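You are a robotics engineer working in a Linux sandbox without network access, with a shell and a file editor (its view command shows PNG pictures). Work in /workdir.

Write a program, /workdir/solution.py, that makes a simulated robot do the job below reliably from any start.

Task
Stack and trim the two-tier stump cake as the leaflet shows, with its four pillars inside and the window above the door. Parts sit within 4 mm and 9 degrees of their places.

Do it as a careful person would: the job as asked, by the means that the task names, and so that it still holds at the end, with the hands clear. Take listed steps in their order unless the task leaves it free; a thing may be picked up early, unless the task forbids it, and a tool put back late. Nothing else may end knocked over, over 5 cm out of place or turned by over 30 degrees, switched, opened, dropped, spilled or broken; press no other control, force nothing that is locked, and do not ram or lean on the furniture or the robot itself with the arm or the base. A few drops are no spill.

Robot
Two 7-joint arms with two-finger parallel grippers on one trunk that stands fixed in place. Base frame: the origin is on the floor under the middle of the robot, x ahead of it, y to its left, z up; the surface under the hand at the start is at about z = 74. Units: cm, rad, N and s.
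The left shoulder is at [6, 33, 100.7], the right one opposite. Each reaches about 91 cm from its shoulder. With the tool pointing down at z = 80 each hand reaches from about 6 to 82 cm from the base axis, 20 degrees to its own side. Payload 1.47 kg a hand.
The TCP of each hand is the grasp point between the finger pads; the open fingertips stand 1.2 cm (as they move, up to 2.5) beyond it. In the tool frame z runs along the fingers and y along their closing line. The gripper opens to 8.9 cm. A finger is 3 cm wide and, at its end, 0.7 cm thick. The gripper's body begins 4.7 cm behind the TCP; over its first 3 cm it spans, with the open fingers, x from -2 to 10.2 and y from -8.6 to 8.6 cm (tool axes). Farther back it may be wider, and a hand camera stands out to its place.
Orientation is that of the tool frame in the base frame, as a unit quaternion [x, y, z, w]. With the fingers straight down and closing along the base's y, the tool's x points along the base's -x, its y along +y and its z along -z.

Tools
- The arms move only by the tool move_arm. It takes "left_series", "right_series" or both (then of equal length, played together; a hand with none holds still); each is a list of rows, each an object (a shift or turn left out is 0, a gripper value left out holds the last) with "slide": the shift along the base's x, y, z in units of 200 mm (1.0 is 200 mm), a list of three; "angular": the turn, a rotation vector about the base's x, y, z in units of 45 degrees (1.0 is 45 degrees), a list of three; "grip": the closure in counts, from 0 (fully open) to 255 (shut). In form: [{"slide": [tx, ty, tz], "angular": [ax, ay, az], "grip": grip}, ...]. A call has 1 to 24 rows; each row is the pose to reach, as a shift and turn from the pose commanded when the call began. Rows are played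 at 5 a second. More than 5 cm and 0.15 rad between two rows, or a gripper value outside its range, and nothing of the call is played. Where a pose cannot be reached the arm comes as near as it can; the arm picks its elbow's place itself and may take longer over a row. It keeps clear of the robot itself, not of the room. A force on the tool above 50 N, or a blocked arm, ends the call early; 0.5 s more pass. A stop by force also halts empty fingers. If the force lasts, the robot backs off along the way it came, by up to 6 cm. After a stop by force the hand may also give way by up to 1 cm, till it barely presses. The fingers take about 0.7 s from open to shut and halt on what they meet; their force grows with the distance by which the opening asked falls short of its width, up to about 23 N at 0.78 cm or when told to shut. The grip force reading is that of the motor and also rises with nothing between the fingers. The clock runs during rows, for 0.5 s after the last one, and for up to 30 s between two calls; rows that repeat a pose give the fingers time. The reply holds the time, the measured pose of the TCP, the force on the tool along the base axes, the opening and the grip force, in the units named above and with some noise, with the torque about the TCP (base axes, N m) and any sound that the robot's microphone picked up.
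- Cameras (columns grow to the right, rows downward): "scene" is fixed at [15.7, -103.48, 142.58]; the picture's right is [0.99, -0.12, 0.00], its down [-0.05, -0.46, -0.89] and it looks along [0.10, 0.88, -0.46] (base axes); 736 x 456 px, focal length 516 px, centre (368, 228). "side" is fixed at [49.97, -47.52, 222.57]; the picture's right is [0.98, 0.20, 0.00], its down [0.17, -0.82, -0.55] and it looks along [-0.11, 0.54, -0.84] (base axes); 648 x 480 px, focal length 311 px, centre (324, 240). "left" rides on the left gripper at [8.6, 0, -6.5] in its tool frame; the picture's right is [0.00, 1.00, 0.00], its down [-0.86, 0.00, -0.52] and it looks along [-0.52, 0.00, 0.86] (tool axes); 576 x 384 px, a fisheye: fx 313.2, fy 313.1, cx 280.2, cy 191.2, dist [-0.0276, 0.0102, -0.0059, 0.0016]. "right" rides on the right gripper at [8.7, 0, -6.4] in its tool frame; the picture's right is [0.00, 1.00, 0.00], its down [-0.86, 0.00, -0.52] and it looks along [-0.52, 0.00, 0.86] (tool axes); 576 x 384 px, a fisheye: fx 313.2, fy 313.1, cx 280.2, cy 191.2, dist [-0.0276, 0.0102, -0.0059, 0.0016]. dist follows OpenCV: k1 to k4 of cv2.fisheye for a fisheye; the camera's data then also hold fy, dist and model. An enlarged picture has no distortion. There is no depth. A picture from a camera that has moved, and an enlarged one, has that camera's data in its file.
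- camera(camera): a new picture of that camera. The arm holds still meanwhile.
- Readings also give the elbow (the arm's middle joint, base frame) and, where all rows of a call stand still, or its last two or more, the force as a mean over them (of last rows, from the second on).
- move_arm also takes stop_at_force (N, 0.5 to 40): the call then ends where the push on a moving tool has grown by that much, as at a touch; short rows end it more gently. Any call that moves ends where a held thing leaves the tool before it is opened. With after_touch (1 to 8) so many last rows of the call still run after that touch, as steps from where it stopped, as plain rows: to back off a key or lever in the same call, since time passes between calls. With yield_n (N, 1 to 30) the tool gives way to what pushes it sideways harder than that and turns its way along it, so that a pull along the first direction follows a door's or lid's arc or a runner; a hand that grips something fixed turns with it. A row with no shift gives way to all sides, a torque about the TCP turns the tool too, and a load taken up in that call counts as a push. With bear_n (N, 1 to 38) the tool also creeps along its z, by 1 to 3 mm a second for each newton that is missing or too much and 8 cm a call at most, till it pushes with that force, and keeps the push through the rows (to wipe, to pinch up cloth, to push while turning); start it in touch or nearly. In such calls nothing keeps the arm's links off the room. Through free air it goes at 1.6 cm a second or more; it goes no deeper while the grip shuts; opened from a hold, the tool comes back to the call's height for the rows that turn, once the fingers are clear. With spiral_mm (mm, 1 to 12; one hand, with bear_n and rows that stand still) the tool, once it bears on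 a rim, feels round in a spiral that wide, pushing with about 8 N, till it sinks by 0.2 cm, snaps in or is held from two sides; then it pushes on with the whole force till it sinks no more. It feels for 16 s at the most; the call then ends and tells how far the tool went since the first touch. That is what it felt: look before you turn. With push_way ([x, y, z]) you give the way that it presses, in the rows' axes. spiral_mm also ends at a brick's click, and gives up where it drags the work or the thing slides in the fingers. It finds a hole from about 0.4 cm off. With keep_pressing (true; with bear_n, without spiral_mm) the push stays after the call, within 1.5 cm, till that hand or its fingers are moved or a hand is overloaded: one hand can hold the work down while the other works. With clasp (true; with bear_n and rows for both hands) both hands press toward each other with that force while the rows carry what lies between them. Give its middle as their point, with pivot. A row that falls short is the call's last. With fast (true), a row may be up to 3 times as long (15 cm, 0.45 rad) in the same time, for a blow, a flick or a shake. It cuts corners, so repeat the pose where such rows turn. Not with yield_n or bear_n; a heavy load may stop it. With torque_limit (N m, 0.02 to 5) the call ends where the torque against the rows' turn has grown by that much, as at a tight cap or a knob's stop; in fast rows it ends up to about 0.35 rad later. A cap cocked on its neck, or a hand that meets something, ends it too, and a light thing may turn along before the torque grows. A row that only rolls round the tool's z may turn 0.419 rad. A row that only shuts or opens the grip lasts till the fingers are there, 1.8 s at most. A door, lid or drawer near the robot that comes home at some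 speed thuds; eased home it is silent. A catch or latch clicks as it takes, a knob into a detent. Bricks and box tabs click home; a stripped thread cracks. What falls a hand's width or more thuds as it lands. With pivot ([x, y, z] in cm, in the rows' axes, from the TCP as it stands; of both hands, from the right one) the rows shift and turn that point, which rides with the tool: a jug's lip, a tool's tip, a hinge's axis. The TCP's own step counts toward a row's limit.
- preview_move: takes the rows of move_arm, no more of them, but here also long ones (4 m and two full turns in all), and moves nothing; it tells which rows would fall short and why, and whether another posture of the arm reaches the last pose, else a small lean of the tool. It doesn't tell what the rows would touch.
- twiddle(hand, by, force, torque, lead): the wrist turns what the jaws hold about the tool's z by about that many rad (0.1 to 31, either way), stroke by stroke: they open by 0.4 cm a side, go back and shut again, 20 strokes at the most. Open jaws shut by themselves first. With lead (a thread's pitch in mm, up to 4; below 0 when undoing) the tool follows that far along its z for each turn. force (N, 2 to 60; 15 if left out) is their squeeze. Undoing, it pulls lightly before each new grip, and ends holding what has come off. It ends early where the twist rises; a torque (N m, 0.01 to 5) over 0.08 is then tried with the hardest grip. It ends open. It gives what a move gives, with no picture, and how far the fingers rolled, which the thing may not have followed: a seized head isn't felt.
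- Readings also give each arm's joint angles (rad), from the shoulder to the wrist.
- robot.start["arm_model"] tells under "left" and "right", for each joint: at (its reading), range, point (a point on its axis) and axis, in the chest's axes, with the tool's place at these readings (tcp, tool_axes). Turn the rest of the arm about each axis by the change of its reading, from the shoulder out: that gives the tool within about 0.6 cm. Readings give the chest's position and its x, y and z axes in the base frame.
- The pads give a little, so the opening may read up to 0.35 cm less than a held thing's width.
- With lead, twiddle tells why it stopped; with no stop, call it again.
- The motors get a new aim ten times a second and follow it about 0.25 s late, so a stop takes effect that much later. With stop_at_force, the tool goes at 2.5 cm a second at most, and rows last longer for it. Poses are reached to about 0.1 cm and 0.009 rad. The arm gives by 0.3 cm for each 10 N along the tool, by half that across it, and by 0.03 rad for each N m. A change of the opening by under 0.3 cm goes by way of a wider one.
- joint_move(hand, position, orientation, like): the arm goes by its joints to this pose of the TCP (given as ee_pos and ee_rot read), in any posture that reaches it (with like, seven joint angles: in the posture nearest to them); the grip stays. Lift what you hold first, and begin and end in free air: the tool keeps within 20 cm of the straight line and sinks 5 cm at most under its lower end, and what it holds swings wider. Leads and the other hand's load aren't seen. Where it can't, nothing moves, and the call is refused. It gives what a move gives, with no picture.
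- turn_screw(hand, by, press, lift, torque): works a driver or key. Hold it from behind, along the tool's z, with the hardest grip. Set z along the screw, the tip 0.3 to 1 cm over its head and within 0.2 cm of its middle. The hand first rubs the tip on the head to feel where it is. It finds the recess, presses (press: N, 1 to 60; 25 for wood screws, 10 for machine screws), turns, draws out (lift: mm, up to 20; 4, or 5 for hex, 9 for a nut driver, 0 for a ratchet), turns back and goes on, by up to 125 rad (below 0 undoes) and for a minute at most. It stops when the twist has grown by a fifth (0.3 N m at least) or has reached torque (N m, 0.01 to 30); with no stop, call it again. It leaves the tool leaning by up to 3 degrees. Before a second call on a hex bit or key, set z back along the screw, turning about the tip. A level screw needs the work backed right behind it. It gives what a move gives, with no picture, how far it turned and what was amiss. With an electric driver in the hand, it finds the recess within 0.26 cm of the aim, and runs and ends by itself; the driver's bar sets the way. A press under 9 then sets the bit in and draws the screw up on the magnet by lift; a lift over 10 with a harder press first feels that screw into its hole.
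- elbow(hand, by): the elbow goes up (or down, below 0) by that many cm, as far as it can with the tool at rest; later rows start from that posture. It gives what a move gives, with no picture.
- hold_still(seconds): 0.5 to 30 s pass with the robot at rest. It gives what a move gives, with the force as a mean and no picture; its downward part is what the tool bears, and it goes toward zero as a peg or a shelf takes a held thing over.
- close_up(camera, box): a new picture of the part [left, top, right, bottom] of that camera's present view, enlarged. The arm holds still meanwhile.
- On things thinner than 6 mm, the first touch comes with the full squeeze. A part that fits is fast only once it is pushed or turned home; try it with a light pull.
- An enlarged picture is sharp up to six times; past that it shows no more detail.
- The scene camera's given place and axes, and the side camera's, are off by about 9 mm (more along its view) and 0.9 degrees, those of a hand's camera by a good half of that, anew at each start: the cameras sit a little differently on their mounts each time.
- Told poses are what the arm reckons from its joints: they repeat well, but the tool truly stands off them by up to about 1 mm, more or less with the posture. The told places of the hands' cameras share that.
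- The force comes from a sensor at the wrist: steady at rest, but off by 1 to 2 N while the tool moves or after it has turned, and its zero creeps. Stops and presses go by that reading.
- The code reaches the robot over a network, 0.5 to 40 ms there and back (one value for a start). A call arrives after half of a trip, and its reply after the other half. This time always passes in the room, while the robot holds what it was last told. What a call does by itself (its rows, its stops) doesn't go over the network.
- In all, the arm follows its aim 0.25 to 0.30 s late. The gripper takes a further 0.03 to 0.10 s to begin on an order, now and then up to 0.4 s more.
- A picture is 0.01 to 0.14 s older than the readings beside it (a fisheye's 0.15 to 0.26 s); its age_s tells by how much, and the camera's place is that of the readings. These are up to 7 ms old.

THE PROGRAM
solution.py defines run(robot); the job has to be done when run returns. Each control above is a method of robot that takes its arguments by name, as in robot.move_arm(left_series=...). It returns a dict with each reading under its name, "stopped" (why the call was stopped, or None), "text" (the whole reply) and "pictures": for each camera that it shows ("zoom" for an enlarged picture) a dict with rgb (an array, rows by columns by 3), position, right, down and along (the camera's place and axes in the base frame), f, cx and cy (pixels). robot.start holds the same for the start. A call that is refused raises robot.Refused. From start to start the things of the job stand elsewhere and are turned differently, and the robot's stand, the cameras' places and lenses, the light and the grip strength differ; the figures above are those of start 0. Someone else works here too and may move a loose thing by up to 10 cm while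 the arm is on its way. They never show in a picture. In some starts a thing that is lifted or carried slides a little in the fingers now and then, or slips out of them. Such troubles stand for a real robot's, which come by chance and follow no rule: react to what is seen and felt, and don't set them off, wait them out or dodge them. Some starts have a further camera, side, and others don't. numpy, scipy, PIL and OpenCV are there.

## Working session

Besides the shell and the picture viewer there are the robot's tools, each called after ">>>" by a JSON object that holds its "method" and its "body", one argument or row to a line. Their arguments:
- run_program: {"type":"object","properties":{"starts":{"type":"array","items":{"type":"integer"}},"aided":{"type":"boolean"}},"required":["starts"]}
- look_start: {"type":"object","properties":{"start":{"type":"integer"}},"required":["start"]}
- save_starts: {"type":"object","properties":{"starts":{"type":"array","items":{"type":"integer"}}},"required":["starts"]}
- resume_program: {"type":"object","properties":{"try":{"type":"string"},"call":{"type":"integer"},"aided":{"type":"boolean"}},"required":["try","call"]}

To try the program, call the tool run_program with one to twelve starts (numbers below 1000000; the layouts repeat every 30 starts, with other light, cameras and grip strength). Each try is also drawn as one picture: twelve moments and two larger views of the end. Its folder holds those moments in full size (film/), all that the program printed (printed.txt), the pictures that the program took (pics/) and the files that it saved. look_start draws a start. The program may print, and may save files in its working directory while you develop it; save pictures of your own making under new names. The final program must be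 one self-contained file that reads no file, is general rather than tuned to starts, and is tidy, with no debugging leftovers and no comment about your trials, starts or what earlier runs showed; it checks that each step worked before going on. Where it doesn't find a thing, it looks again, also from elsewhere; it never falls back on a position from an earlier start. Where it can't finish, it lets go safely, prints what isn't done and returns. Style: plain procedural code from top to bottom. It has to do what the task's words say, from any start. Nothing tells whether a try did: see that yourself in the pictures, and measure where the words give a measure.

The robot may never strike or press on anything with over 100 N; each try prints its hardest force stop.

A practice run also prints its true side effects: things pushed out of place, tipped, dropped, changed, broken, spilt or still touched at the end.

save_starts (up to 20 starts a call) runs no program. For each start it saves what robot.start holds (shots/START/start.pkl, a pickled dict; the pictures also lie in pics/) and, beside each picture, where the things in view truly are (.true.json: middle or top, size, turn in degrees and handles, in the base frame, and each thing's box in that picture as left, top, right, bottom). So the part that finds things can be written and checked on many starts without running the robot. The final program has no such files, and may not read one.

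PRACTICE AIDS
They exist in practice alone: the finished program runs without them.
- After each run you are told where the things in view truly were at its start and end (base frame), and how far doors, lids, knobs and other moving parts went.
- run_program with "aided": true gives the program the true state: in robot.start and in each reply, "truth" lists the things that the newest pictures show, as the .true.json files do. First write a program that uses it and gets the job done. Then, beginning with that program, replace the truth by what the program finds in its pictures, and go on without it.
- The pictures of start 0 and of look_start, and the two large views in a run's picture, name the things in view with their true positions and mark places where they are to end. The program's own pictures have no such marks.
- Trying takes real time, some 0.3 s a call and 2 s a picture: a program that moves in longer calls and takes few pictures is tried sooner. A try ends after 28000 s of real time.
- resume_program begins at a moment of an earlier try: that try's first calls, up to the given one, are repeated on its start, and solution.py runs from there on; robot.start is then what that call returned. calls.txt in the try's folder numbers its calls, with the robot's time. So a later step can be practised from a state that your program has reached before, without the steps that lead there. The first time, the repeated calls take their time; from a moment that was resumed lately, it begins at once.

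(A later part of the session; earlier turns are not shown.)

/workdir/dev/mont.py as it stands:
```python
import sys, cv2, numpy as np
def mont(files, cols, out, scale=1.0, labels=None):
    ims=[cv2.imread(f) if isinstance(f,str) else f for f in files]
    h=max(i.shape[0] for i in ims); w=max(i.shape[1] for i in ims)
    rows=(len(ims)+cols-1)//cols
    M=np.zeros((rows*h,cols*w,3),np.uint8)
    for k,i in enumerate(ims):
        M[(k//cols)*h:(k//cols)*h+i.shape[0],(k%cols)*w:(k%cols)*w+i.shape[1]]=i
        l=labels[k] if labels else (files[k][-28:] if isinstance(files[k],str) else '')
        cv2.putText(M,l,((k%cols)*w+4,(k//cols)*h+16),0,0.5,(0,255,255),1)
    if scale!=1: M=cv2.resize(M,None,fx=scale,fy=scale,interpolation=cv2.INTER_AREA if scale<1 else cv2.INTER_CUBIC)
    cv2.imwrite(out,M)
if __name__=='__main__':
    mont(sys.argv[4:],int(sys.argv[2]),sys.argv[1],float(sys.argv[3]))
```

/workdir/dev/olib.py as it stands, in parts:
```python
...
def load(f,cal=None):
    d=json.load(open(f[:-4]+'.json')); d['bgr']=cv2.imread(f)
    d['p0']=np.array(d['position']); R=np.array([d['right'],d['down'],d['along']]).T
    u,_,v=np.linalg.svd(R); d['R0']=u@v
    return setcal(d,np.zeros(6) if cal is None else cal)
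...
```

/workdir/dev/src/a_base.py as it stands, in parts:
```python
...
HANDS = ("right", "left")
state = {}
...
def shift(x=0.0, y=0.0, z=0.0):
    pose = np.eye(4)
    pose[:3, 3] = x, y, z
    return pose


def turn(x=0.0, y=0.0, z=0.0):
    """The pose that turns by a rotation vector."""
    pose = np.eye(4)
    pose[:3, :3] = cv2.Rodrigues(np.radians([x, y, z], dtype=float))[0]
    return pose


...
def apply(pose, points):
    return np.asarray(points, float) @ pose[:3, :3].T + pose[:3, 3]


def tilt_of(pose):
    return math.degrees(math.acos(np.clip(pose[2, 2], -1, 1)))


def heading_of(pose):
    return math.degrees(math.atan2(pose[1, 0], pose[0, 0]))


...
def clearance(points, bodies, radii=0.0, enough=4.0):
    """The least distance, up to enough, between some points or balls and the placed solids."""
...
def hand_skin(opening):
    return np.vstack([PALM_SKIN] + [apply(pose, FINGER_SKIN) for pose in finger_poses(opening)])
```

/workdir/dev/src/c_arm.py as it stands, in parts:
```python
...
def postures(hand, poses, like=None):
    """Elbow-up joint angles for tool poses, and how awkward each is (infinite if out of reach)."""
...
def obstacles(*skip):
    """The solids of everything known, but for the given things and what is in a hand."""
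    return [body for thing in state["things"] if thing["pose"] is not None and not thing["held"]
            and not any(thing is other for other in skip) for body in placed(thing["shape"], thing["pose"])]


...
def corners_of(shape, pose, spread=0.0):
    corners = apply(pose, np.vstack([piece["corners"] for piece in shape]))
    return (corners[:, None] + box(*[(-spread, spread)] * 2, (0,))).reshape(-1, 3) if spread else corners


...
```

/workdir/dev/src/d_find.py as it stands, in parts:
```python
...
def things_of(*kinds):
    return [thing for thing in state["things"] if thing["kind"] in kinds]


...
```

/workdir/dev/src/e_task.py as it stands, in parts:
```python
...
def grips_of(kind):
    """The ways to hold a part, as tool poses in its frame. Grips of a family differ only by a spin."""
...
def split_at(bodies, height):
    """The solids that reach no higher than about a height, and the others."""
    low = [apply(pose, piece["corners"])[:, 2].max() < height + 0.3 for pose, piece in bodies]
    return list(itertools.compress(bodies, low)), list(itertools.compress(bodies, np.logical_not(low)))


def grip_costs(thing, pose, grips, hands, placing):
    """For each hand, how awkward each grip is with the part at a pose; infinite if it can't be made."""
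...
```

View /workdir/runs/035_start28/film.png

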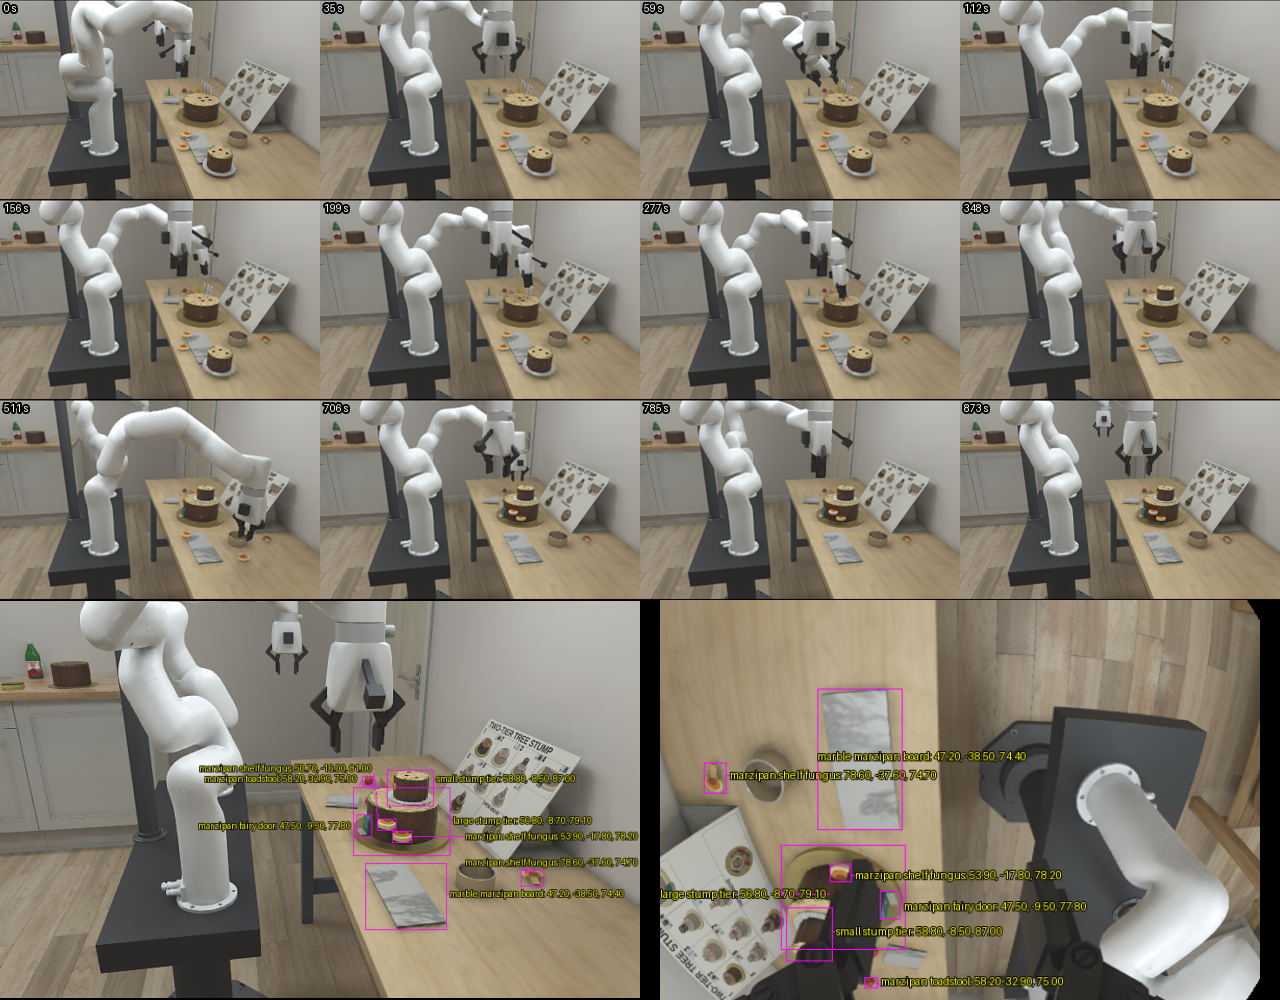

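```bash
cd /workdir; cat dev/src/c_arm.py
```

```text
# ---------------------------------------------------------------- the arms

def call(control, **arguments):
    reply = getattr(state["robot"], control)(**arguments)
    state["readings"].update(reply)
    return reply


def drift(hand, joints, bias):
    """The change from a hand's told pose to its true one, if its joints read off by some degrees."""
    true, told = forward(hand, np.array([joints + np.radians(bias), joints]))[0]
    return true @ inv(told)


def tool_of(hand):
    told = shift(*state["readings"][hand + "_ee_pos"])
    told[:3, :3] = Rotation.from_quat(state["readings"][hand + "_ee_rot"]).as_matrix()
    return drift(hand, joints_of(hand), state["bias"][hand]) @ told


def joints_of(hand):
    return np.array(state["readings"][hand + "_joint angles"], float)


def opening_of(hand):
    return float(np.clip(state["readings"][hand + "_opening"], 0, FULL_OPEN))


def read_arm(start, hand):
    """The arm's joints as screws in the base frame."""
    model, chest = start["arm_model"][hand], shift(*start["chest position"])
    chest[:3, :3] = np.transpose(start["chest axes"])
    axes = np.array(model["axis"]) @ chest[:3, :3].T
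    axes /= norm(axes, axis=1, keepdims=True)
    points, screws, tool = apply(chest, model["point"]), np.zeros((7, 4, 4)), shift(*model["tcp"])
    screws[:, :3, :3] = [np.cross(np.eye(3), axis) for axis in axes]
    screws[:, :3, 3] = np.cross(points, axes)
    tool[:3, :3] = Rotation.from_matrix(np.transpose(model["tool_axes"])).as_matrix()
    return dict(axes=axes, points=points, screws=screws, tool=chest @ tool,
                at=np.array(model["at"]), limits=np.array(model["range"]).T)


def forward(hand, joints):
    """Tool poses, joint places and joint axes for rows of joint angles."""
    arm = state["arm"][hand]
    pose, points, axes = np.tile(np.eye(4), (len(joints), 1, 1)), [], []
    for k, screw in enumerate(arm["screws"]):
        points.append(pose[:, :3, :3] @ arm["points"][k] + pose[:, :3, 3])
        axes.append(pose[:, :3, :3] @ arm["axes"][k])
        angle = (joints[:, k] - arm["at"][k])[:, None, None]
        pose = pose @ (np.eye(4) + np.sin(angle) * screw + (1 - np.cos(angle)) * (screw @ screw))
    return pose @ arm["tool"], np.stack(points, 1), np.stack(axes, 1)


def postures(hand, poses, like=None):
    """Elbow-up joint angles for tool poses, and how awkward each is (infinite if out of reach)."""
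    arm, poses = state["arm"][hand], np.array(poses)
    low, high = arm["limits"]
    joints = np.tile([0, 0, 0, 1.8, 0, 1.5, 0] if like is None else like, (len(poses), 1))
    if like is None:
        wrist = poses[:, :3, 3] - 20 * poses[:, :3, 2] - arm["points"][0]
        joints[:, 0] = np.arctan2(wrist[:, 1], np.maximum(wrist[:, 0], 5)) * np.sign(arm["axes"][0, 2])
    rest, ease = joints.copy(), np.array([0.1, 0, 1, 0, 0.1, 0, 0])
    for step in range(36):
        tools, points, axes = forward(hand, joints)
        rolling = step > 12 or like is not None
        error = np.hstack([(poses[:, :3, 3] - tools[:, :3, 3]) / 30,
                           np.radians(turn_of(poses @ inv(tools))) if rolling
                           else np.cross(tools[:, :3, 2], poses[:, :3, 2])])
        if step == 12 and like is None:
            joints[:, 6] += np.radians(turn_of(poses @ inv(tools)) * axes[:, 6]).sum(1)
            joints[:, 6] = (joints[:, 6] + math.pi) % (2 * math.pi) - math.pi
            continue
        slopes = np.concatenate([np.cross(axes, tools[:, None, :3, 3] - points) / 30, axes], 2)
        inward = np.clip(joints, low + 0.35, high - 0.35) - joints
        firm = 1e4 if step > 20 else 300
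        normal = firm * slopes @ slopes.transpose(0, 2, 1) + np.eye(7) * (ease + 8 * (inward != 0) + 1.5)[:, None]
        push = firm * (slopes @ error[..., None])[..., 0] + ease * (rest - joints) + 8 * inward
        change = np.linalg.solve(normal, push[..., None])[..., 0]
        joints = joints + change / np.maximum(1, abs(change).max(1, keepdims=True) / 0.35)
    margin = np.minimum(joints - low, high - joints).min(1)
    agility = np.linalg.svd(slopes, compute_uv=False)[:, -1]
    cost = 0.5 * abs(joints[:, 2]) + 6 * np.maximum(0, 0.4 - margin) + 15 * np.maximum(0, 0.25 - agility)
    return joints, np.where((norm(error, axis=1) < 0.005) & (margin > 0.12) & (agility > 0.06), cost, np.inf)


def obstacles(*skip):
    """The solids of everything known, but for the given things and what is in a hand."""
    return [body for thing in state["things"] if thing["pose"] is not None and not thing["held"]
            and not any(thing is other for other in skip) for body in placed(thing["shape"], thing["pose"])]


def arm_clearance(hand, joints, bodies):
    """Least distance from the forearm and wrist, taken as rows of balls, to the solids."""
    tools, points, _ = forward(hand, np.atleast_2d(joints))
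    balls = [points[:, 3] + (points[:, 5] - points[:, 3]) * k for k in (0, 0.25, 0.5, 0.75, 1)]
    balls += [points[:, 6]] + [tools[:, :3, 3] - back * tools[:, :3, 2] for back in (17, 21, 25)]
    return clearance(np.vstack(balls), bodies, np.repeat([6.5] * 4 + [7.0, 5.0, 4.5, 4.5, 4.5], len(tools)))


def carried_skin(hand):
    """Points on a hand as it is now, and on what it holds, in the tool's frame."""
    held = [apply(thing["held"][1], skin(piece, 1.0)) for thing in load_of(hand) for piece in thing["shape"]]
    return np.vstack([hand_skin(opening_of(hand))] + held)


def between(start, end, spacing=2.0):
    """Poses along the straight move from one pose to another."""
    move, spin = end[:3, 3] - start[:3, 3], turn_of(end @ inv(start))
    count = max(1, math.ceil(norm(move) / spacing), math.ceil(norm(spin) / spacing / 4))
    return [shift(*(start[:3, 3] + move * k / count)) @ turn(*(spin * k / count)) @ shift(*-start[:3, 3]) @ start
            for k in range(count + 1)]


def all_clear(poses, points, bodies, margin):
    return all(clearance(apply(pose, points), bodies, enough=margin) >= margin for pose in poses)


def play(hand, rows, **options):
    """Plays rows of (shift, turn) from the present pose. False if a touch or anything else stopped them."""
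    rows = [dict(slide=(move / 20).tolist(), angular=(spin / 45).tolist()) for move, spin in rows]
    try:
        return not call("move_arm", **{hand + "_series": rows}, **options)["stopped"]
    except state["robot"].Refused:
        return False


def slide(hand, goal, step=4.0, guard=None, settle=0):
    """Moves the tool straight, step cm a row, and rests for some rows. False if it was stopped.

    With guard, it stops where it meets that force.
    """
    here = tool_of(hand)
    move, spin = goal[:3, 3] - here[:3, 3], turn_of(goal @ inv(here))
    count = max(1, math.ceil(norm(move) / step), math.ceil(norm(spin) / 7))
    for done in range(0, count, 20):
        shares = [k / count for k in range(1, min(20, count - done) + 1)]
        shares += shares[-1:] * (settle if done + 20 >= count else 0)
        if not play(hand, [(move * share, spin * share) for share in shares], **({"stop_at_force": guard} if guard else {})):
            return False
    return True


def set_opening(hand, opening):
    call("move_arm", **{hand + "_series": [{"grip": round(255 * (1 - np.clip(opening / FULL_OPEN, 0, 1)))}] * 2})


def load_of(hand):
    return [thing for thing in state["things"] if thing["held"] and thing["held"][0] == hand]


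def arrived(hand, goal):
    error = inv(goal) @ tool_of(hand)
    return norm(error[:3, 3]) < 0.4 and norm(turn_of(error)) < 2


def ways_out(hand, pose, joints, points, bodies):
    """The (length, pose, joints) of free places above a pose, some nearer the middle of the arm's reach."""
    outward, margin = pose[:2, 3] - state["arm"][hand]["points"][0, :2], min(1.5, clearance(apply(pose, points), bodies) - 0.3)
    inward = outward / norm(outward) * np.clip(45 - norm(outward), -14, 9)
    moves = [(0, 0, 6), (0, 0, 12), (*inward / 2, 8), (0, 0, 19), (*inward, 19)]
    ends = [shift(*move) @ pose for move in moves]
    return [(0, pose, joints)] + [(norm(move), end, angles) for move, end, angles, cost
                                  in zip(moves, ends, *postures(hand, ends, joints))
                                  if cost < np.inf and all_clear(between(pose, end), points, bodies, margin)]


def stations(hand, first, last, length, angle):
    """Joint angles and tool poses on the way between two postures, at most length and angle apart."""
    path = np.linspace(first, last, 200)
    poses = forward(hand, path)[0]
    progress = np.cumsum(np.maximum(norm(np.diff(poses[:, :3, 3], axis=0), axis=1) / length,
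                                    norm(turn_of(poses[1:] @ inv(poses[:-1])), axis=1) / angle))
    marks = np.linspace(0, progress[-1], math.floor(progress[-1]) + 2)[1:]
    picks = 1 + np.searchsorted(progress, marks).clip(0, 198)
    return path[picks], poses[picks]


def glide(hand, first, last):
    """Leads the tool gently along the path that it takes between two postures."""
    poses = stations(hand, first, last, 2.5, 6)[1]
    for done in range(0, len(poses), 24):
        here = tool_of(hand)
        if not play(hand, [(pose[:3, 3] - here[:3, 3], turn_of(pose @ inv(here))) for pose in poses[done:done + 24]]):
            return False
    return True


def swing(hand, first, last):
    """Takes the arm by its joints between two postures, in hops so short that it keeps to that path."""
    for joints, pose in zip(*stations(hand, first, last, 32, 150)):
        try:
            if call("joint_move", hand=hand, position=pose[:3, 3].tolist(), like=joints.tolist(),
                    orientation=Rotation.from_matrix(pose[:3, :3]).as_quat().tolist())["stopped"]:
                return False
        except state["robot"].Refused:
            return glide(hand, joints_of(hand), last)
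    return True


def free_move(hand, goal):
    """Takes the hand to a pose through free air, lifting it on the way as needed. False if it isn't there."""
    here, points, step = tool_of(hand), carried_skin(hand), 2.0 if load_of(hand) else 4.0
    bodies = obstacles() + placed(PALM, tool_of(HANDS[1 - HANDS.index(hand)]))
    margin = min([1.5] + [clearance(apply(pose, points), bodies) - 0.3 for pose in (here, goal)])
    (joints,), (cost,) = postures(hand, [goal])
    if cost == np.inf:
        return False
    if abs(joints - joints_of(hand)).max() < 0.4 and all_clear(between(here, goal, 1.0), points, bodies, margin):
        if not slide(hand, goal, step, settle=2):
            return False
        if arrived(hand, goal):
            return True
    routes = itertools.product(ways_out(hand, tool_of(hand), joints_of(hand), points, bodies),
                               ways_out(hand, goal, joints, points, bodies))
    for (rise, up, first), (_, down, last) in sorted(routes, key=lambda route: route[0][0] + route[1][0]):
        path = np.linspace(first, last, 3 + int(abs(first - last).max() / 0.07))
        if arm_clearance(hand, path, bodies) > 1 and all_clear(forward(hand, path)[0], points, bodies, 2.5):
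            return ((not rise or slide(hand, up, step)) and (glide if load_of(hand) else swing)(hand, first, last)
                    and norm((tool_of(hand) - down)[:3, 3]) < 2 and slide(hand, goal, step, settle=2) and arrived(hand, goal))
    return False


def park(hand):
    """Takes an idle hand up to its own side, out of the other's way."""
    side = 1 if hand == "left" else -1
    spots = [shift(33, 50 * side, 112) @ aim(heading) for heading in (-40 * side, -90 * side, 180, 90 * side)]
    if norm(tool_of(hand)[:3, 3] - spots[0][:3, 3]) > 3:
        roll = abs(postures(hand, spots)[0][:, 6] - joints_of(hand)[6])
        any(free_move(hand, spots[k]) for k in np.argsort(roll))


def travel(hand, goal):
    park(HANDS[1 - HANDS.index(hand)])
    return free_move(hand, goal)


# ---------------------------------------------------------------- looking with a hand camera

def snap(hand):
    return read_picture(hand, call("camera", camera=hand)["pictures"][hand])


def zoom(hand, points):
    """An enlarged picture of some points, or a plain one if they don't fit into it."""
    view = dict(state["first"][hand], pose=tool_of(hand) @ LENS @ state["mount"][hand])
    size = np.array(view["rgb"].shape[1::-1])
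    pixels = project(view, points).clip(0, size)
    side = max(96, np.ptp(pixels, axis=0).max() + 24)
    if side > size[1] - 20:
        return snap(hand)
    corner = ((pixels.min(0) + pixels.max(0) - side) / 2).clip(0, size - side)
    reply = call("close_up", camera=hand, box=[int(v) for v in np.r_[corner, corner + side]])
    return read_picture(hand, reply["pictures"]["zoom"])


def corners_of(shape, pose, spread=0.0):
    corners = apply(pose, np.vstack([piece["corners"] for piece in shape]))
    return (corners[:, None] + box(*[(-spread, spread)] * 2, (0,))).reshape(-1, 3) if spread else corners


def viewpoint(target, distance, heading, pitch, roll=0.0, off=19.0):
    """The tool pose that shows a point from a distance, off degrees from the way the fingers point."""
    sight = np.array([-math.sin(math.radians(off)), 0, math.cos(math.radians(off))])
    return shift(*target) @ aim(heading, pitch, roll) @ shift(*(-distance * sight - LENS[:3, 3]))


def go_to_best(hands, choices):
    """Takes a hand to the cheapest of some (cost, pose) choices that is in free air. Returns that hand."""
    ranked, bodies = [], obstacles()
    for hand in hands:
        joints, costs = postures(hand, [pose for _, pose in choices])
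        costs += 0.5 * abs(joints - joints_of(hand)).max(1) + [cost for cost, _ in choices]
        ranked += [(costs[k], hand, k, joints[k]) for k in np.flatnonzero(costs < np.inf)]
    tries = 0
    for _, hand, k, joints in sorted(ranked, key=lambda entry: entry[0]):
        if all_clear([choices[k][1]], carried_skin(hand), bodies, 3) and arm_clearance(hand, joints, bodies) > 2:
            if travel(hand, choices[k][1]):
                return hand
            tries += 1
            if tries == 6:
                break
    return None


def view(hands, points, earlier=(), skip=(), like=None, facing=(0, 0, 1)):
    """An enlarged picture of some points, from a free side that adds to the earlier pictures of them.

    The side that they are facing is preferred and, with like, a hand that is turned as in that pose.
    """
    middle, bodies, choices = (points.min(0) + points.max(0)) / 2, obstacles(*skip), []
    nearest = max(19, 3 * norm(points - middle, axis=1).max())
    sights = [(middle - pic["pose"][:3, 3]) / norm(middle - pic["pose"][:3, 3]) for pic in earlier]
    probes = points[::max(1, len(points) // 24)]
    loads = [thing for thing in state["things"] if thing["held"]]
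    for heading, pitch, farther in itertools.product(range(0, 360, 30), (-15, 5, 22), (0, 8, 16)):
        pose = viewpoint(middle, nearest + farther, heading, pitch, off=11 if loads else 19)
        eye = apply(pose, LENS[:3, 3])
        lengths = norm(probes - eye, axis=1)
        load = [body for thing in loads for body in placed(thing["shape"], pose @ thing["held"][1])]
        pic = dict(state["first"][hands[0]], pose=pose @ LENS)
        hidden = np.mean((cast(bodies + load, eye, (probes - eye) / lengths[:, None])[1] < lengths - 1.5)
                         | ~within(pic, project(pic, probes), 12))
        sight = (middle - eye) / norm(middle - eye)
        apart = min([norm(sight - other) for other in sights], default=1)
        turned = 12 * max(0, 0.5 + sight @ facing) + (0 if like is None else norm(turn_of(pose @ inv(like))) / 25)
        choices.append((8 * hidden + 6 * max(0, 0.7 - apart) + farther / 12 + abs(pitch - 5) / 30 + turned, pose))
    hand = go_to_best(hands, choices)
    return zoom(hand, points) if hand else None
```

```bash
cd /workdir; cat dev/src/a_base.py; ls runs/035_start28/state* runs/035_start25/state*
```

```text
"""Stack and trim the two-tier stump cake.

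The hand cameras are calibrated on the cake's holes. Each part is then found by its colour,
measured by fitting its outline, gripped, measured again in the fingers, felt into its hole
or slot and checked in a picture. Units are cm, N and degrees; joint angles are in rad.
A pose is a 4 x 4 matrix, a shape is a list of convex solids.
"""
import itertools
import math

import cv2
import numpy as np
from numpy.linalg import inv, norm
from scipy import ndimage
from scipy.optimize import least_squares
from scipy.spatial import ConvexHull
from scipy.spatial.transform import Rotation

HANDS = ("right", "left")
state = {}


# ---------------------------------------------------------------- poses and solids

def shift(x=0.0, y=0.0, z=0.0):
    pose = np.eye(4)
    pose[:3, 3] = x, y, z
    return pose


def turn(x=0.0, y=0.0, z=0.0):
    """The pose that turns by a rotation vector."""
    pose = np.eye(4)
    pose[:3, :3] = cv2.Rodrigues(np.radians([x, y, z], dtype=float))[0]
    return pose


def turn_of(pose):
    return np.degrees(Rotation.from_matrix(pose[..., :3, :3]).as_rotvec())


def motion(six):
    return shift(*six[:3]) @ turn(*six[3:6])


def apply(pose, points):
    return np.asarray(points, float) @ pose[:3, :3].T + pose[:3, 3]


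def tilt_of(pose):
    return math.degrees(math.acos(np.clip(pose[2, 2], -1, 1)))


def heading_of(pose):
    return math.degrees(math.atan2(pose[1, 0], pose[0, 0]))


def aim(heading, pitch=0.0, roll=0.0):
    """Fingers down, the camera looking toward heading, the fingers leaning that way by pitch."""
    return turn(z=heading) @ turn(y=-pitch) @ turn(x=roll) @ np.diag([-1.0, 1, -1, 1])


def box(xs, ys, zs):
    return np.array(list(itertools.product(xs, ys, zs)), float)


def lathe(profile, x=0.0, y=0.0, sides=24):
    """Corners of a round body, from (radius, height) pairs."""
    angles = np.arange(sides) * 2 * math.pi / sides
    return np.array([(x + r * math.cos(a), y + r * math.sin(a), z) for r, z in profile for a in angles])


def shelf(half_width, half_depth, middle, layers):
    """Corners of an elliptic plate that is cut off at y = 0, from (height, inset) pairs."""
    cut = math.asin(-middle / half_depth)
    return np.array([((half_width - inset) * math.cos(a), middle + (half_depth - inset) * math.sin(a), z)
                     for a in np.linspace(math.pi - cut, 2 * math.pi + cut, 20) for z, inset in layers])


def arch(layers):
    """Corners of the door's round-topped plate, from (depth, inset) pairs."""
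    return np.array([corner for y, inset in layers for a in np.linspace(0, math.pi, 11)
                     for corner in (((1.78 - inset) * math.cos(a), y, z)
                                    for z in (inset - 2.71, 0.69 + (1.78 - inset) * math.sin(a)))])


def solid(colour, *corners, sharp=True):
    """A convex solid. The outline of a sharp one is exact enough to be fitted to pictures."""
    corners = np.vstack(corners)
    middle = (corners.min(0) + corners.max(0)) / 2
    return dict(colour=colour, corners=corners, sharp=sharp, middle=middle,
                size=norm(corners - middle, axis=1).max(),
                planes=np.unique(ConvexHull(corners).equations.round(5), axis=0))


def hole(x, y, z, radius):
    return solid("dark", lathe([(radius, z), (radius, z + 0.005)], x, y))


def moved(piece, change):
    return solid(piece["colour"], apply(change, piece["corners"]), sharp=piece["sharp"])


def placed(shape, pose):
    return [(pose, piece) for piece in shape]


def cast(bodies, eye, rays):
    """For each ray, the index of the first of the placed solids that it meets, and how far away."""
    first, far = np.full(len(rays), -1), np.full(len(rays), np.inf)
    for index, (pose, piece) in enumerate(bodies):
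        origin = (eye - pose[:3, 3]) @ pose[:3, :3]
        to_middle = piece["middle"] - origin
        along = rays @ (pose[:3, :3] @ to_middle)
        near = np.flatnonzero(along ** 2 > to_middle @ to_middle - piece["size"] ** 2)
        if len(near):
            normals, offsets = piece["planes"][:, :3], piece["planes"][:, 3]
            slope = rays[near] @ (pose[:3, :3] @ normals.T) + 1e-12
            meet = -(normals @ origin + offsets) / slope
            enter = np.where(slope < 0, meet, -np.inf).max(1)
            hit = (enter > 0) & (enter < far[near]) & (enter < np.where(slope > 0, meet, np.inf).min(1))
            first[near[hit]], far[near[hit]] = index, enter[hit]
    return first, far


def clearance(points, bodies, radii=0.0, enough=4.0):
    """The least distance, up to enough, between some points or balls and the placed solids."""
    least = enough
    radii = np.broadcast_to(radii, len(points))
    low, high = (points - radii[:, None]).min(0), (points + radii[:, None]).max(0)
    for pose, piece in bodies:
        middle = pose[:3, :3] @ piece["middle"] + pose[:3, 3]
        if norm(middle - np.clip(middle, low, high)) > piece["size"] + least:
            continue
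        near = ((points - middle) ** 2).sum(1) < (piece["size"] + max(least, 0) + radii) ** 2
        if near.any():
            local = (points[near] - pose[:3, 3]) @ pose[:3, :3]
            outside = (local @ piece["planes"][:, :3].T + piece["planes"][:, 3]).max(1)
            least = min(least, (outside - radii[near]).min())
    return least


def skin(piece, spacing):
    """Points spread over the surface of a solid."""
    found = [piece["corners"]]
    for a, b, c in piece["corners"][ConvexHull(piece["corners"]).simplices]:
        n = math.ceil(2 * max(norm(a - b), norm(b - c), norm(c - a)) / spacing)
        found.append([a + (b - a) * i / n + (c - a) * j / n for i in range(n + 1) for j in range(n + 1 - i)])
    found = np.vstack(found)
    first = np.unique(np.floor(found / spacing), axis=0, return_index=True)[1]
    return found[np.union1d(first, np.arange(len(piece["corners"])))]


# ---------------------------------------------------------------- shapes of the things

CAKE_HEIGHT = 10.2
PILLAR_HOLES = [(-2.103, 4.208), (2.103, 4.208), (-2.103, 0.0), (2.103, 0.0)]
TOADSTOOL_HOLES = [(-5.205, -5.413), (5.011, -5.611)]
CAKE_HOLES = [(x, y, 0) for x, y in PILLAR_HOLES + TOADSTOOL_HOLES]
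CANDLE_HOLES = [(0.0, -1.4), (-2.4, 0.4), (2.4, 0.4)]
DOOR_SLOT = shift(0, -9.3, -6.2)
FUNGUS_SLOTS = [turn(z=angle) @ shift(0, -radius, height)
                for angle, radius, height in ((68.0, 9.35, -6.06), (45.5, 9.3, -3.33), (-45.5, 9.22, -3.87))]
TIER_SEAT = shift(0, 2.104, 0.15)
TIER_HEIGHT = 6.3
RACK_PLACES = {"pillar": [(x, 2.8) for x in (-7.8, -2.6, 2.6, 7.8)], "candle": [(x, -2.8) for x in (-3.0, 1.0, 5.0)]}
RACK_FLOOR, RACK_TOP = 0.5, 2.8

TAB = [solid("plain", box((-0.78, 0.78), (0, 2.32), zs), box((-0.48, 0.48), (2.78,), zs), sharp=sharp)
       for zs, sharp in (((0.21, 0.23), True), ((-0.21, 0.21), False), ((-0.23, -0.21), True))]
SHAPES = {
    "cake": [solid("plain", lathe([(9.35, -9), (9.35, 0)], sides=40), sharp=False),
             solid("plain", lathe([(13, -CAKE_HEIGHT), (13, -9)], sides=48), sharp=False)]
    + [hole(x, y, 0, 1.09) for x, y in PILLAR_HOLES] + [hole(x, y, 0, 0.46) for x, y in TOADSTOOL_HOLES],
    "tier": [solid("white", lathe([(6, 0.28), (6, 0.3)], sides=64)),
             solid("plain", lathe([(6, 0), (6, 0.28)], sides=32), sharp=False),
             solid("plain", lathe([(4.47, 0.3), (4.47, TIER_HEIGHT)], sides=32), sharp=False)]
    + [hole(x, y, TIER_HEIGHT, 0.625) for x, y in CANDLE_HOLES],
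    "pillar": [solid("white", lathe([(0.8, 0), (0.9, 0.1), (0.9, 9.05), (0.8, 9.15)])),
               hole(0, 0, 9.15, 0.68), hole(0, 0, -0.005, 0.68)],
    "candle": [solid("yellow", lathe([(0.33, 0), (0.45, 0.3), (0.45, 7.0), (0.25, 7.5)], sides=16)),
               solid("plain", lathe([(0.07, 7.5), (0.07, 8.25)], sides=6))],
    "door": [solid("teal", arch(((0, 0.06), (-0.06, 0), (-0.94, 0), (-1, 0.06)))),
             solid("plain", box((-1.95, 1.95), (-2.72, -1.06), (-2.7, -2.07)))] + TAB,
    "fungus": [solid("orange", shelf(1.9, 1.43, -1.01, ((0.61, 0), (0.74, 0)))),
               solid("rust", shelf(1.06, 0.8, -0.56, ((0.74, 0), (0.88, 0)))),
               solid("plain", shelf(2.38, 1.79, -1.27, ((-0.55, 0.05), (-0.5, 0), (0.48, 0), (0.61, 0.13))))] + TAB,
    "toadstool": [solid("red", lathe([(1.38, 2.19), (1.61, 2.44), (1.58, 2.89), (1.39, 3.39), (0.89, 3.79), (0.1, 3.93)])),
                  solid("white", lathe([(0.81, 0), (0.86, 0.5), (0.62, 2.19)], sides=16)),
                  solid("plain", lathe([(0.06, -2.13), (0.28, -1.71), (0.28, 0)], sides=12))],
    "rack": [solid("plain", box((-11.5, 11.5), (-5, 5), (0, RACK_TOP)))],
    "ring": [solid("plain", lathe([(4.3, 0), (4.3, 4)]), sharp=False)],
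    "room": [solid("table", box((-60, 20), (-150, 150), (-5, 0))),
             solid("wall", box((19.5, 25), (-150, 150), (0, 100))),
             solid("wall", box((0, 20), (-21.5, 21.5), (0,)), box((18.3, 20), (-21.5, 21.5), (27,)))],
}
SHAPES["upturned"] = [solid("wafer", TAB[2]["corners"] - (0, 0, 0.01))] + SHAPES["fungus"][:-1]

FULL_OPEN = 8.88
FINGER = [solid("hand", box((-1.55, 1.55), (0, 0.85), (0,)), box((-1.55, 1.55), (0, 1.55), (-1.6, -4.1))),
          solid("hand", box((-1.45, 1.45), (0, 1.9), (-4.1,)), box((-1.45, 1.45), (0, 4.4), (-8.3, -9.5)))]
PALM = [solid("hand", box((-2.3, 2.3), (-5, 5), (-4.7,)), box((-3.8, 3.8), (-5.2, 5.2), (-9, -16))),
        solid("hand", box((7.2, 11), (-1.6, 1.6), (-10, -6.3)), box((3, 8), (-1.6, 1.6), (-13,))),
        solid("hand", box((-5.8, -3), (-1.7, 1.7), (-12.2, -7.8)))]
FINGER_SKIN = np.vstack([skin(FINGER[0], 0.6), skin(FINGER[1], 1.3)])
PALM_SKIN = np.vstack([skin(piece, 1.6) for piece in PALM])
LENS = np.array([[0, -0.8562, -0.5167, 8.65], [1, 0, 0, 0], [0, -0.5167, 0.8562, -6.45], [0, 0, 0, 1]])


def fingertip(opening):
    """How far the fingertips stand beyond the TCP: they swing on links."""
    return math.sqrt(5.5 ** 2 - (3.5465 - (FULL_OPEN - opening) / 2) ** 2) - 3.004


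def finger_poses(opening):
    return [turn(z=side) @ shift(0, opening / 2, fingertip(opening)) for side in (0, 180)]


def hand_skin(opening):
    return np.vstack([PALM_SKIN] + [apply(pose, FINGER_SKIN) for pose in finger_poses(opening)])
runs/035_start25/state_0072.pkl
runs/035_start25/state_0100.pkl
runs/035_start25/state_0124.pkl
runs/035_start25/state_0160.pkl
runs/035_start25/state_0184.pkl
runs/035_start28/state_0066.pkl
runs/035_start28/state_0095.pkl
runs/035_start28/state_0126.pkl
runs/035_start28/state_0153.pkl
runs/035_start28/state_0178.pkl
runs/035_start28/state_0215.pkl
runs/035_start28/state_0255.pkl
runs/035_start28/state_0336.pkl
runs/035_start28/state_0365.pkl
```

```bash
cd /workdir/dev; cat > t50.py <<'E'
from dl import *
import sys
f,kind,idx=sys.argv[1],sys.argv[2],int(sys.argv[3])
step,n0,s=pickle.load(open(f,'rb')); state.update(s)
th=things_of(kind)[idx]
for t in state['things']:
    if t['pose'] is not None: print(t['kind'],t['pose'][:3,3].round(1),round(heading_of(t['pose'])),t['rough'],t['done'])
if len(sys.argv)>4:
    x,y,z,h=map(float,sys.argv[4].split(',')); th['pose']=shift(x,y,z)@turn(z=h); th['rough']=False
G=grips_of(kind)
c=grip_costs(th,th['pose'],G,HANDS,False)
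unsure = [other for other in state["things"] if other["kind"] == "board" or other["rough"]]
below, firm = split_at(obstacles(th, *unsure), corners_of(th["shape"], th['pose'])[:, 2].min())
for k,g in enumerate(G):
    tool=th['pose']@g['tool']; lean=180-tilt_of(tool)
    if lean>75: continue
    opened=hand_skin(g['opening'])
    pts=np.vstack([apply(tool,hand_skin(g['pressed'])),apply(tool,opened)])
    st=[tool@shift(g['lead'],0,-b) for b in(0,3.5,7)]+[shift(z=6)@tool]
    allp=np.vstack([pts]+[apply(x,opened) for x in st])
    fl=clearance(pts,below,enough=1)
    if fl<-.12: continue
    print(k,g['width'],'h%.0f lean %.0f z[%.2f %.2f] floor %.2f gap %.2f'%(heading_of(tool)+180,lean,tool[0,2],tool[1,2],fl,clearance(allp,firm,enough=2)),c['left'][k].round(1),c['right'][k].round(1),postures('right',[tool,st[2],st[3]])[1],postures('left',[tool,st[2],st[3]])[1])
E
OMP_NUM_THREADS=1 python3 t50.py ../runs/035_start25/state_0184.pkl tier 0; OMP_NUM_THREADS=1 python3 t50.py ../runs/035_start28/state_0255.pkl fungus 2 77.75,-38.34,74.68,152 | head -80
```

```text
cake [62.7 10.2 84.2] -97 False False
room [80.2  6.7 74. ] 0 False False
rack [68.2 38.5 74. ] -90 False False
pillar [67.1 11.9 75.3] -112 False True
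pillar [66.6  7.7 75.2] -112 False True
pillar [62.8 12.3 75.3] -157 False True
pillar [62.5  8.2 75.3] 8 False True
candle [65.4 41.5 74.5] -90 False False
candle [65.4 37.5 74.5] -90 False False
candle [65.4 33.5 74.5] -90 False False
tier [ 67.1 -13.2  78. ] -110 False False
ring [ 67.1 -13.2  74. ] 0 False False
door [87.8 41.5 76.4] 56 True False
fungus [ 67.  -31.5  74.6] -169 True False
fungus [ 51.6 -31.2  75.4] -16 True False
fungus [ 44.1 -12.1  74.7] -77 True False
toadstool [77.3 32.5 74.4] -130 True False
toadstool [48.4 43.8 74.9] -142 True False
board [53.2 34.9 74. ] 90 False False
board [ 51.9 -20.6  74. ] 87 False False
0 8.69 h310 lean 0 z[0.00 0.00] floor 1.00 gap 2.00 inf 0.0 [0. 0. 0.] [inf inf inf]
1 8.69 h340 lean 0 z[0.00 0.00] floor 1.00 gap 2.00 inf 0.0 [0. 0. 0.] [inf inf inf]
2 8.69 h10 lean 0 z[0.00 0.00] floor 1.00 gap 2.00 inf 1.4 [1.224 1.39  1.365] [inf inf inf]
3 8.69 h100 lean 0 z[0.00 0.00] floor 1.00 gap 2.00 inf 0.0 [0. 0. 0.] [inf inf inf]
4 8.69 h130 lean 0 z[0.00 0.00] floor 1.00 gap 2.00 inf 0.1 [0.    0.121 0.   ] [inf inf inf]
5 8.69 h160 lean 0 z[0.00 0.00] floor 1.00 gap 2.00 inf 0.6 [0.    0.634 0.   ] [inf inf inf]
6 8.69 h190 lean 0 z[0.00 0.00] floor 1.00 gap 2.00 inf 0.9 [0.   0.93 0.  ] [inf inf inf]
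7 8.69 h220 lean 0 z[0.00 0.00] floor 1.00 gap 2.00 inf 0.8 [0.    0.832 0.   ] [inf inf inf]
cake [56.8 -8.8 84.2] -85 False False
room [ 75.3 -14.9  74. ] 0 False False
rack [68.1 20.1 74. ] -89 False False
pillar [60.8 -6.3 75.2] -115 False True
pillar [ 61.1 -10.5  75.4] -130 False True
pillar [56.6 -6.7 75.2] -115 False True
pillar [ 57.  -10.9  75.3] -115 False True
candle [65.2 23.  74.5] -89 False False
candle [65.3 19.  74.5] -89 False False
candle [65.4 15.  74.5] -89 False False
tier [58.9 -8.7 84.4] -86 False True
ring [ 64.4 -38.   74. ] 0 False False
door [47.6 -9.6 78. ] -86 False True
fungus [ 77.8 -38.3  74.2] 152 True False
fungus [ 39.7 -37.8  74.8] 2 True False
fungus [ 44.  -29.   75.5] -42 True False
toadstool [55.1 14.5 74.7] 65 True False
toadstool [58.2 33.8 74.7] 102 True False
board [46.5 16.2 74. ] 72 False False
board [ 47.4 -38.5  74. ] 0 False False
0 4.76 h242 lean 4 z[-0.03 -0.06] floor 0.26 gap -3.74 inf inf [inf inf inf] [inf inf inf]
1 4.76 h242 lean 0 z[0.00 0.00] floor 0.26 gap -3.13 inf inf [inf inf inf] [inf inf inf]
2 4.76 h242 lean 11 z[-0.09 -0.17] floor 0.26 gap -4.73 inf inf [inf inf inf] [inf inf inf]
3 4.76 h242 lean 8 z[0.07 0.12] floor 0.26 gap -1.77 inf inf [1.816 1.86  2.065] [inf inf inf]
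4 4.76 h242 lean 0 z[0.00 0.00] floor 0.26 gap -2.96 inf inf [inf inf inf] [inf inf inf]
5 4.76 h242 lean 20 z[-0.16 -0.30] floor 0.26 gap -5.13 inf inf [inf inf inf] [inf inf inf]
6 4.76 h242 lean 20 z[0.16 0.30] floor 0.26 gap -0.95 inf inf [0.793 0.626 0.9  ] [inf inf inf]
7 4.76 h62 lean 0 z[0.00 0.00] floor 0.26 gap -0.81 inf inf [inf inf inf] [inf inf inf]
8 4.76 h62 lean 20 z[0.16 0.30] floor 0.26 gap -0.95 inf inf [0.796 0.629 0.903] [inf inf inf]
9 4.76 h62 lean 20 z[-0.16 -0.30] floor 0.26 gap -2.59 inf inf [inf inf inf] [inf inf inf]
10 4.5 h212 lean 0 z[0.00 0.00] floor 0.26 gap -4.77 inf inf [inf inf inf] [inf inf inf]
11 4.5 h212 lean 20 z[-0.29 -0.18] floor 0.26 gap -6.65 inf inf [inf inf inf] [inf inf inf]
12 4.5 h212 lean 20 z[0.29 0.18] floor 0.26 gap -1.84 inf inf [0.018 0.015 0.014] [inf inf inf]
13 4.5 h272 lean 0 z[0.00 0.00] floor 0.26 gap -1.71 inf inf [inf inf inf] [inf inf inf]
14 4.5 h272 lean 20 z[0.01 -0.34] floor 0.26 gap -3.10 inf inf [2.806   inf   inf] [inf inf inf]
15 4.5 h272 lean 20 z[-0.01 0.34] floor 0.26 gap -1.41 inf inf [inf inf inf] [inf inf inf]
16 4.5 h32 lean 0 z[0.00 0.00] floor 0.26 gap -1.63 inf inf [inf inf inf] [inf inf inf]
17 4.5 h32 lean 20 z[0.29 0.18] floor 0.26 gap -1.84 inf inf [0.018 0.015 0.014] [inf inf inf]
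18 4.5 h32 lean 20 z[-0.29 -0.18] floor 0.26 gap -3.29 inf inf [inf inf inf] [inf inf inf]
19 4.5 h92 lean 0 z[0.00 0.00] floor 0.26 gap -1.61 inf inf [inf inf inf] [inf inf inf]
20 4.5 h92 lean 20 z[-0.01 0.34] floor 0.26 gap -1.41 inf inf [inf inf inf] [inf inf inf]
21 4.5 h92 lean 20 z[0.01 -0.34] floor 0.26 gap -3.10 inf inf [2.811   inf   inf] [inf inf inf]
40 4.76 h242 lean 4 z[-0.03 -0.06] floor 0.26 gap -3.74 inf inf [inf inf inf] [inf inf inf]
41 4.76 h242 lean 0 z[0.00 0.00] floor 0.26 gap -3.13 inf inf [inf inf inf] [inf inf inf]
42 4.76 h242 lean 11 z[-0.09 -0.17] floor 0.26 gap -4.73 inf inf [inf inf inf] [inf inf inf]
43 4.76 h242 lean 8 z[0.07 0.12] floor 0.26 gap -1.77 inf inf [1.816 1.86  2.065] [inf inf inf]
44 4.76 h242 lean 0 z[0.00 0.00] floor 0.26 gap -2.96 inf inf [inf inf inf] [inf inf inf]
45 4.76 h242 lean 20 z[-0.16 -0.30] floor 0.26 gap -5.13 inf inf [inf inf inf] [inf inf inf]
46 4.76 h242 lean 20 z[0.16 0.30] floor 0.26 gap -0.95 inf inf [0.793 0.626 0.9  ] [inf inf inf]
47 4.76 h62 lean 0 z[0.00 0.00] floor 0.26 gap -0.81 inf inf [inf inf inf] [inf inf inf]
48 4.76 h62 lean 20 z[0.16 0.30] floor 0.26 gap -0.95 inf inf [0.796 0.629 0.903] [inf inf inf]
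49 4.76 h62 lean 20 z[-0.16 -0.30] floor 0.26 gap -2.59 inf inf [inf inf inf] [inf inf inf]
50 4.5 h212 lean 0 z[0.00 0.00] floor 0.26 gap -4.77 inf inf [inf inf inf] [inf inf inf]
51 4.5 h212 lean 20 z[-0.29 -0.18] floor 0.26 gap -6.65 inf inf [inf inf inf] [inf inf inf]
52 4.5 h212 lean 20 z[0.29 0.18] floor 0.26 gap -1.84 inf inf [0.018 0.015 0.014] [inf inf inf]
53 4.5 h272 lean 0 z[0.00 0.00] floor 0.26 gap -1.71 inf inf [inf inf inf] [inf inf inf]
54 4.5 h272 lean 20 z[0.01 -0.34] floor 0.26 gap -2.94 inf inf [2.806   inf   inf] [inf inf inf]
55 4.5 h272 lean 20 z[-0.01 0.34] floor 0.26 gap -1.43 inf inf [inf inf inf] [inf inf inf]
56 4.5 h32 lean 0 z[0.00 0.00] floor 0.26 gap -1.63 inf inf [inf inf inf] [inf inf inf]
57 4.5 h32 lean 20 z[0.29 0.18] floor 0.26 gap -1.84 inf inf [0.018 0.015 0.014] [inf inf inf]
58 4.5 h32 lean 20 z[-0.29 -0.18] floor 0.26 gap -3.29 inf inf [inf inf inf] [inf inf inf]
59 4.5 h92 lean 0 z[0.00 0.00] floor 0.26 gap -1.61 inf inf [inf inf inf] [inf inf inf]
60 4.5 h92 lean 20 z[-0.01 0.34] floor 0.26 gap -1.43 inf inf [inf inf inf] [inf inf inf]
61 4.5 h92 lean 20 z[0.01 -0.34] floor 0.26 gap -2.94 inf inf [2.811   inf   inf] [inf inf inf]
80 4.76 h242 lean 4 z[-0.03 -0.06] floor 0.46 gap -3.62 inf inf [inf inf inf] [inf inf inf]
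81 4.76 h242 lean 0 z[0.00 0.00] floor 0.46 gap -3.02 inf inf [inf inf inf] [inf inf inf]
82 4.76 h242 lean 11 z[-0.09 -0.17] floor 0.46 gap -4.62 inf inf [inf inf inf] [inf inf inf]
83 4.76 h242 lean 8 z[0.07 0.12] floor 0.46 gap -1.66 inf inf [1.817 1.877 2.082] [inf inf inf]
84 4.76 h242 lean 0 z[0.00 0.00] floor 0.46 gap -2.85 inf inf [inf inf inf] [inf inf inf]
85 4.76 h242 lean 20 z[-0.16 -0.30] floor 0.46 gap -5.33 inf inf [inf inf inf] [inf inf inf]
86 4.76 h242 lean 20 z[0.16 0.30] floor 0.46 gap -0.84 inf inf [0.793 0.634 0.907] [inf inf inf]
87 4.76 h62 lean 0 z[0.00 0.00] floor 0.46 gap -0.87 inf inf [inf inf inf] [inf inf inf]
88 4.76 h62 lean 20 z[0.16 0.30] floor 0.46 gap -0.84 inf inf [0.796 0.637 0.91 ] [inf inf inf]
89 4.76 h62 lean 20 z[-0.16 -0.30] floor 0.46 gap -2.59 inf inf [inf inf inf] [inf inf inf]
90 4.5 h212 lean 0 z[0.00 0.00] floor 0.46 gap -4.77 inf inf [inf inf inf] [inf inf inf]
91 4.5 h212 lean 20 z[-0.29 -0.18] floor 0.46 gap -6.75 inf inf [inf inf inf] [inf inf inf]
92 4.5 h212 lean 20 z[0.29 0.18] floor 0.46 gap -1.84 inf inf [0.018 0.015 0.014] [inf inf inf]
93 4.5 h272 lean 0 z[0.00 0.00] floor 0.46 gap -1.71 inf inf [inf inf inf] [inf inf inf]
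94 4.5 h272 lean 20 z[0.01 -0.34] floor 0.46 gap -2.99 inf inf [2.804   inf   inf] [inf inf inf]
95 4.5 h272 lean 20 z[-0.01 0.34] floor 0.46 gap -1.46 inf inf [inf inf inf] [inf inf inf]
```

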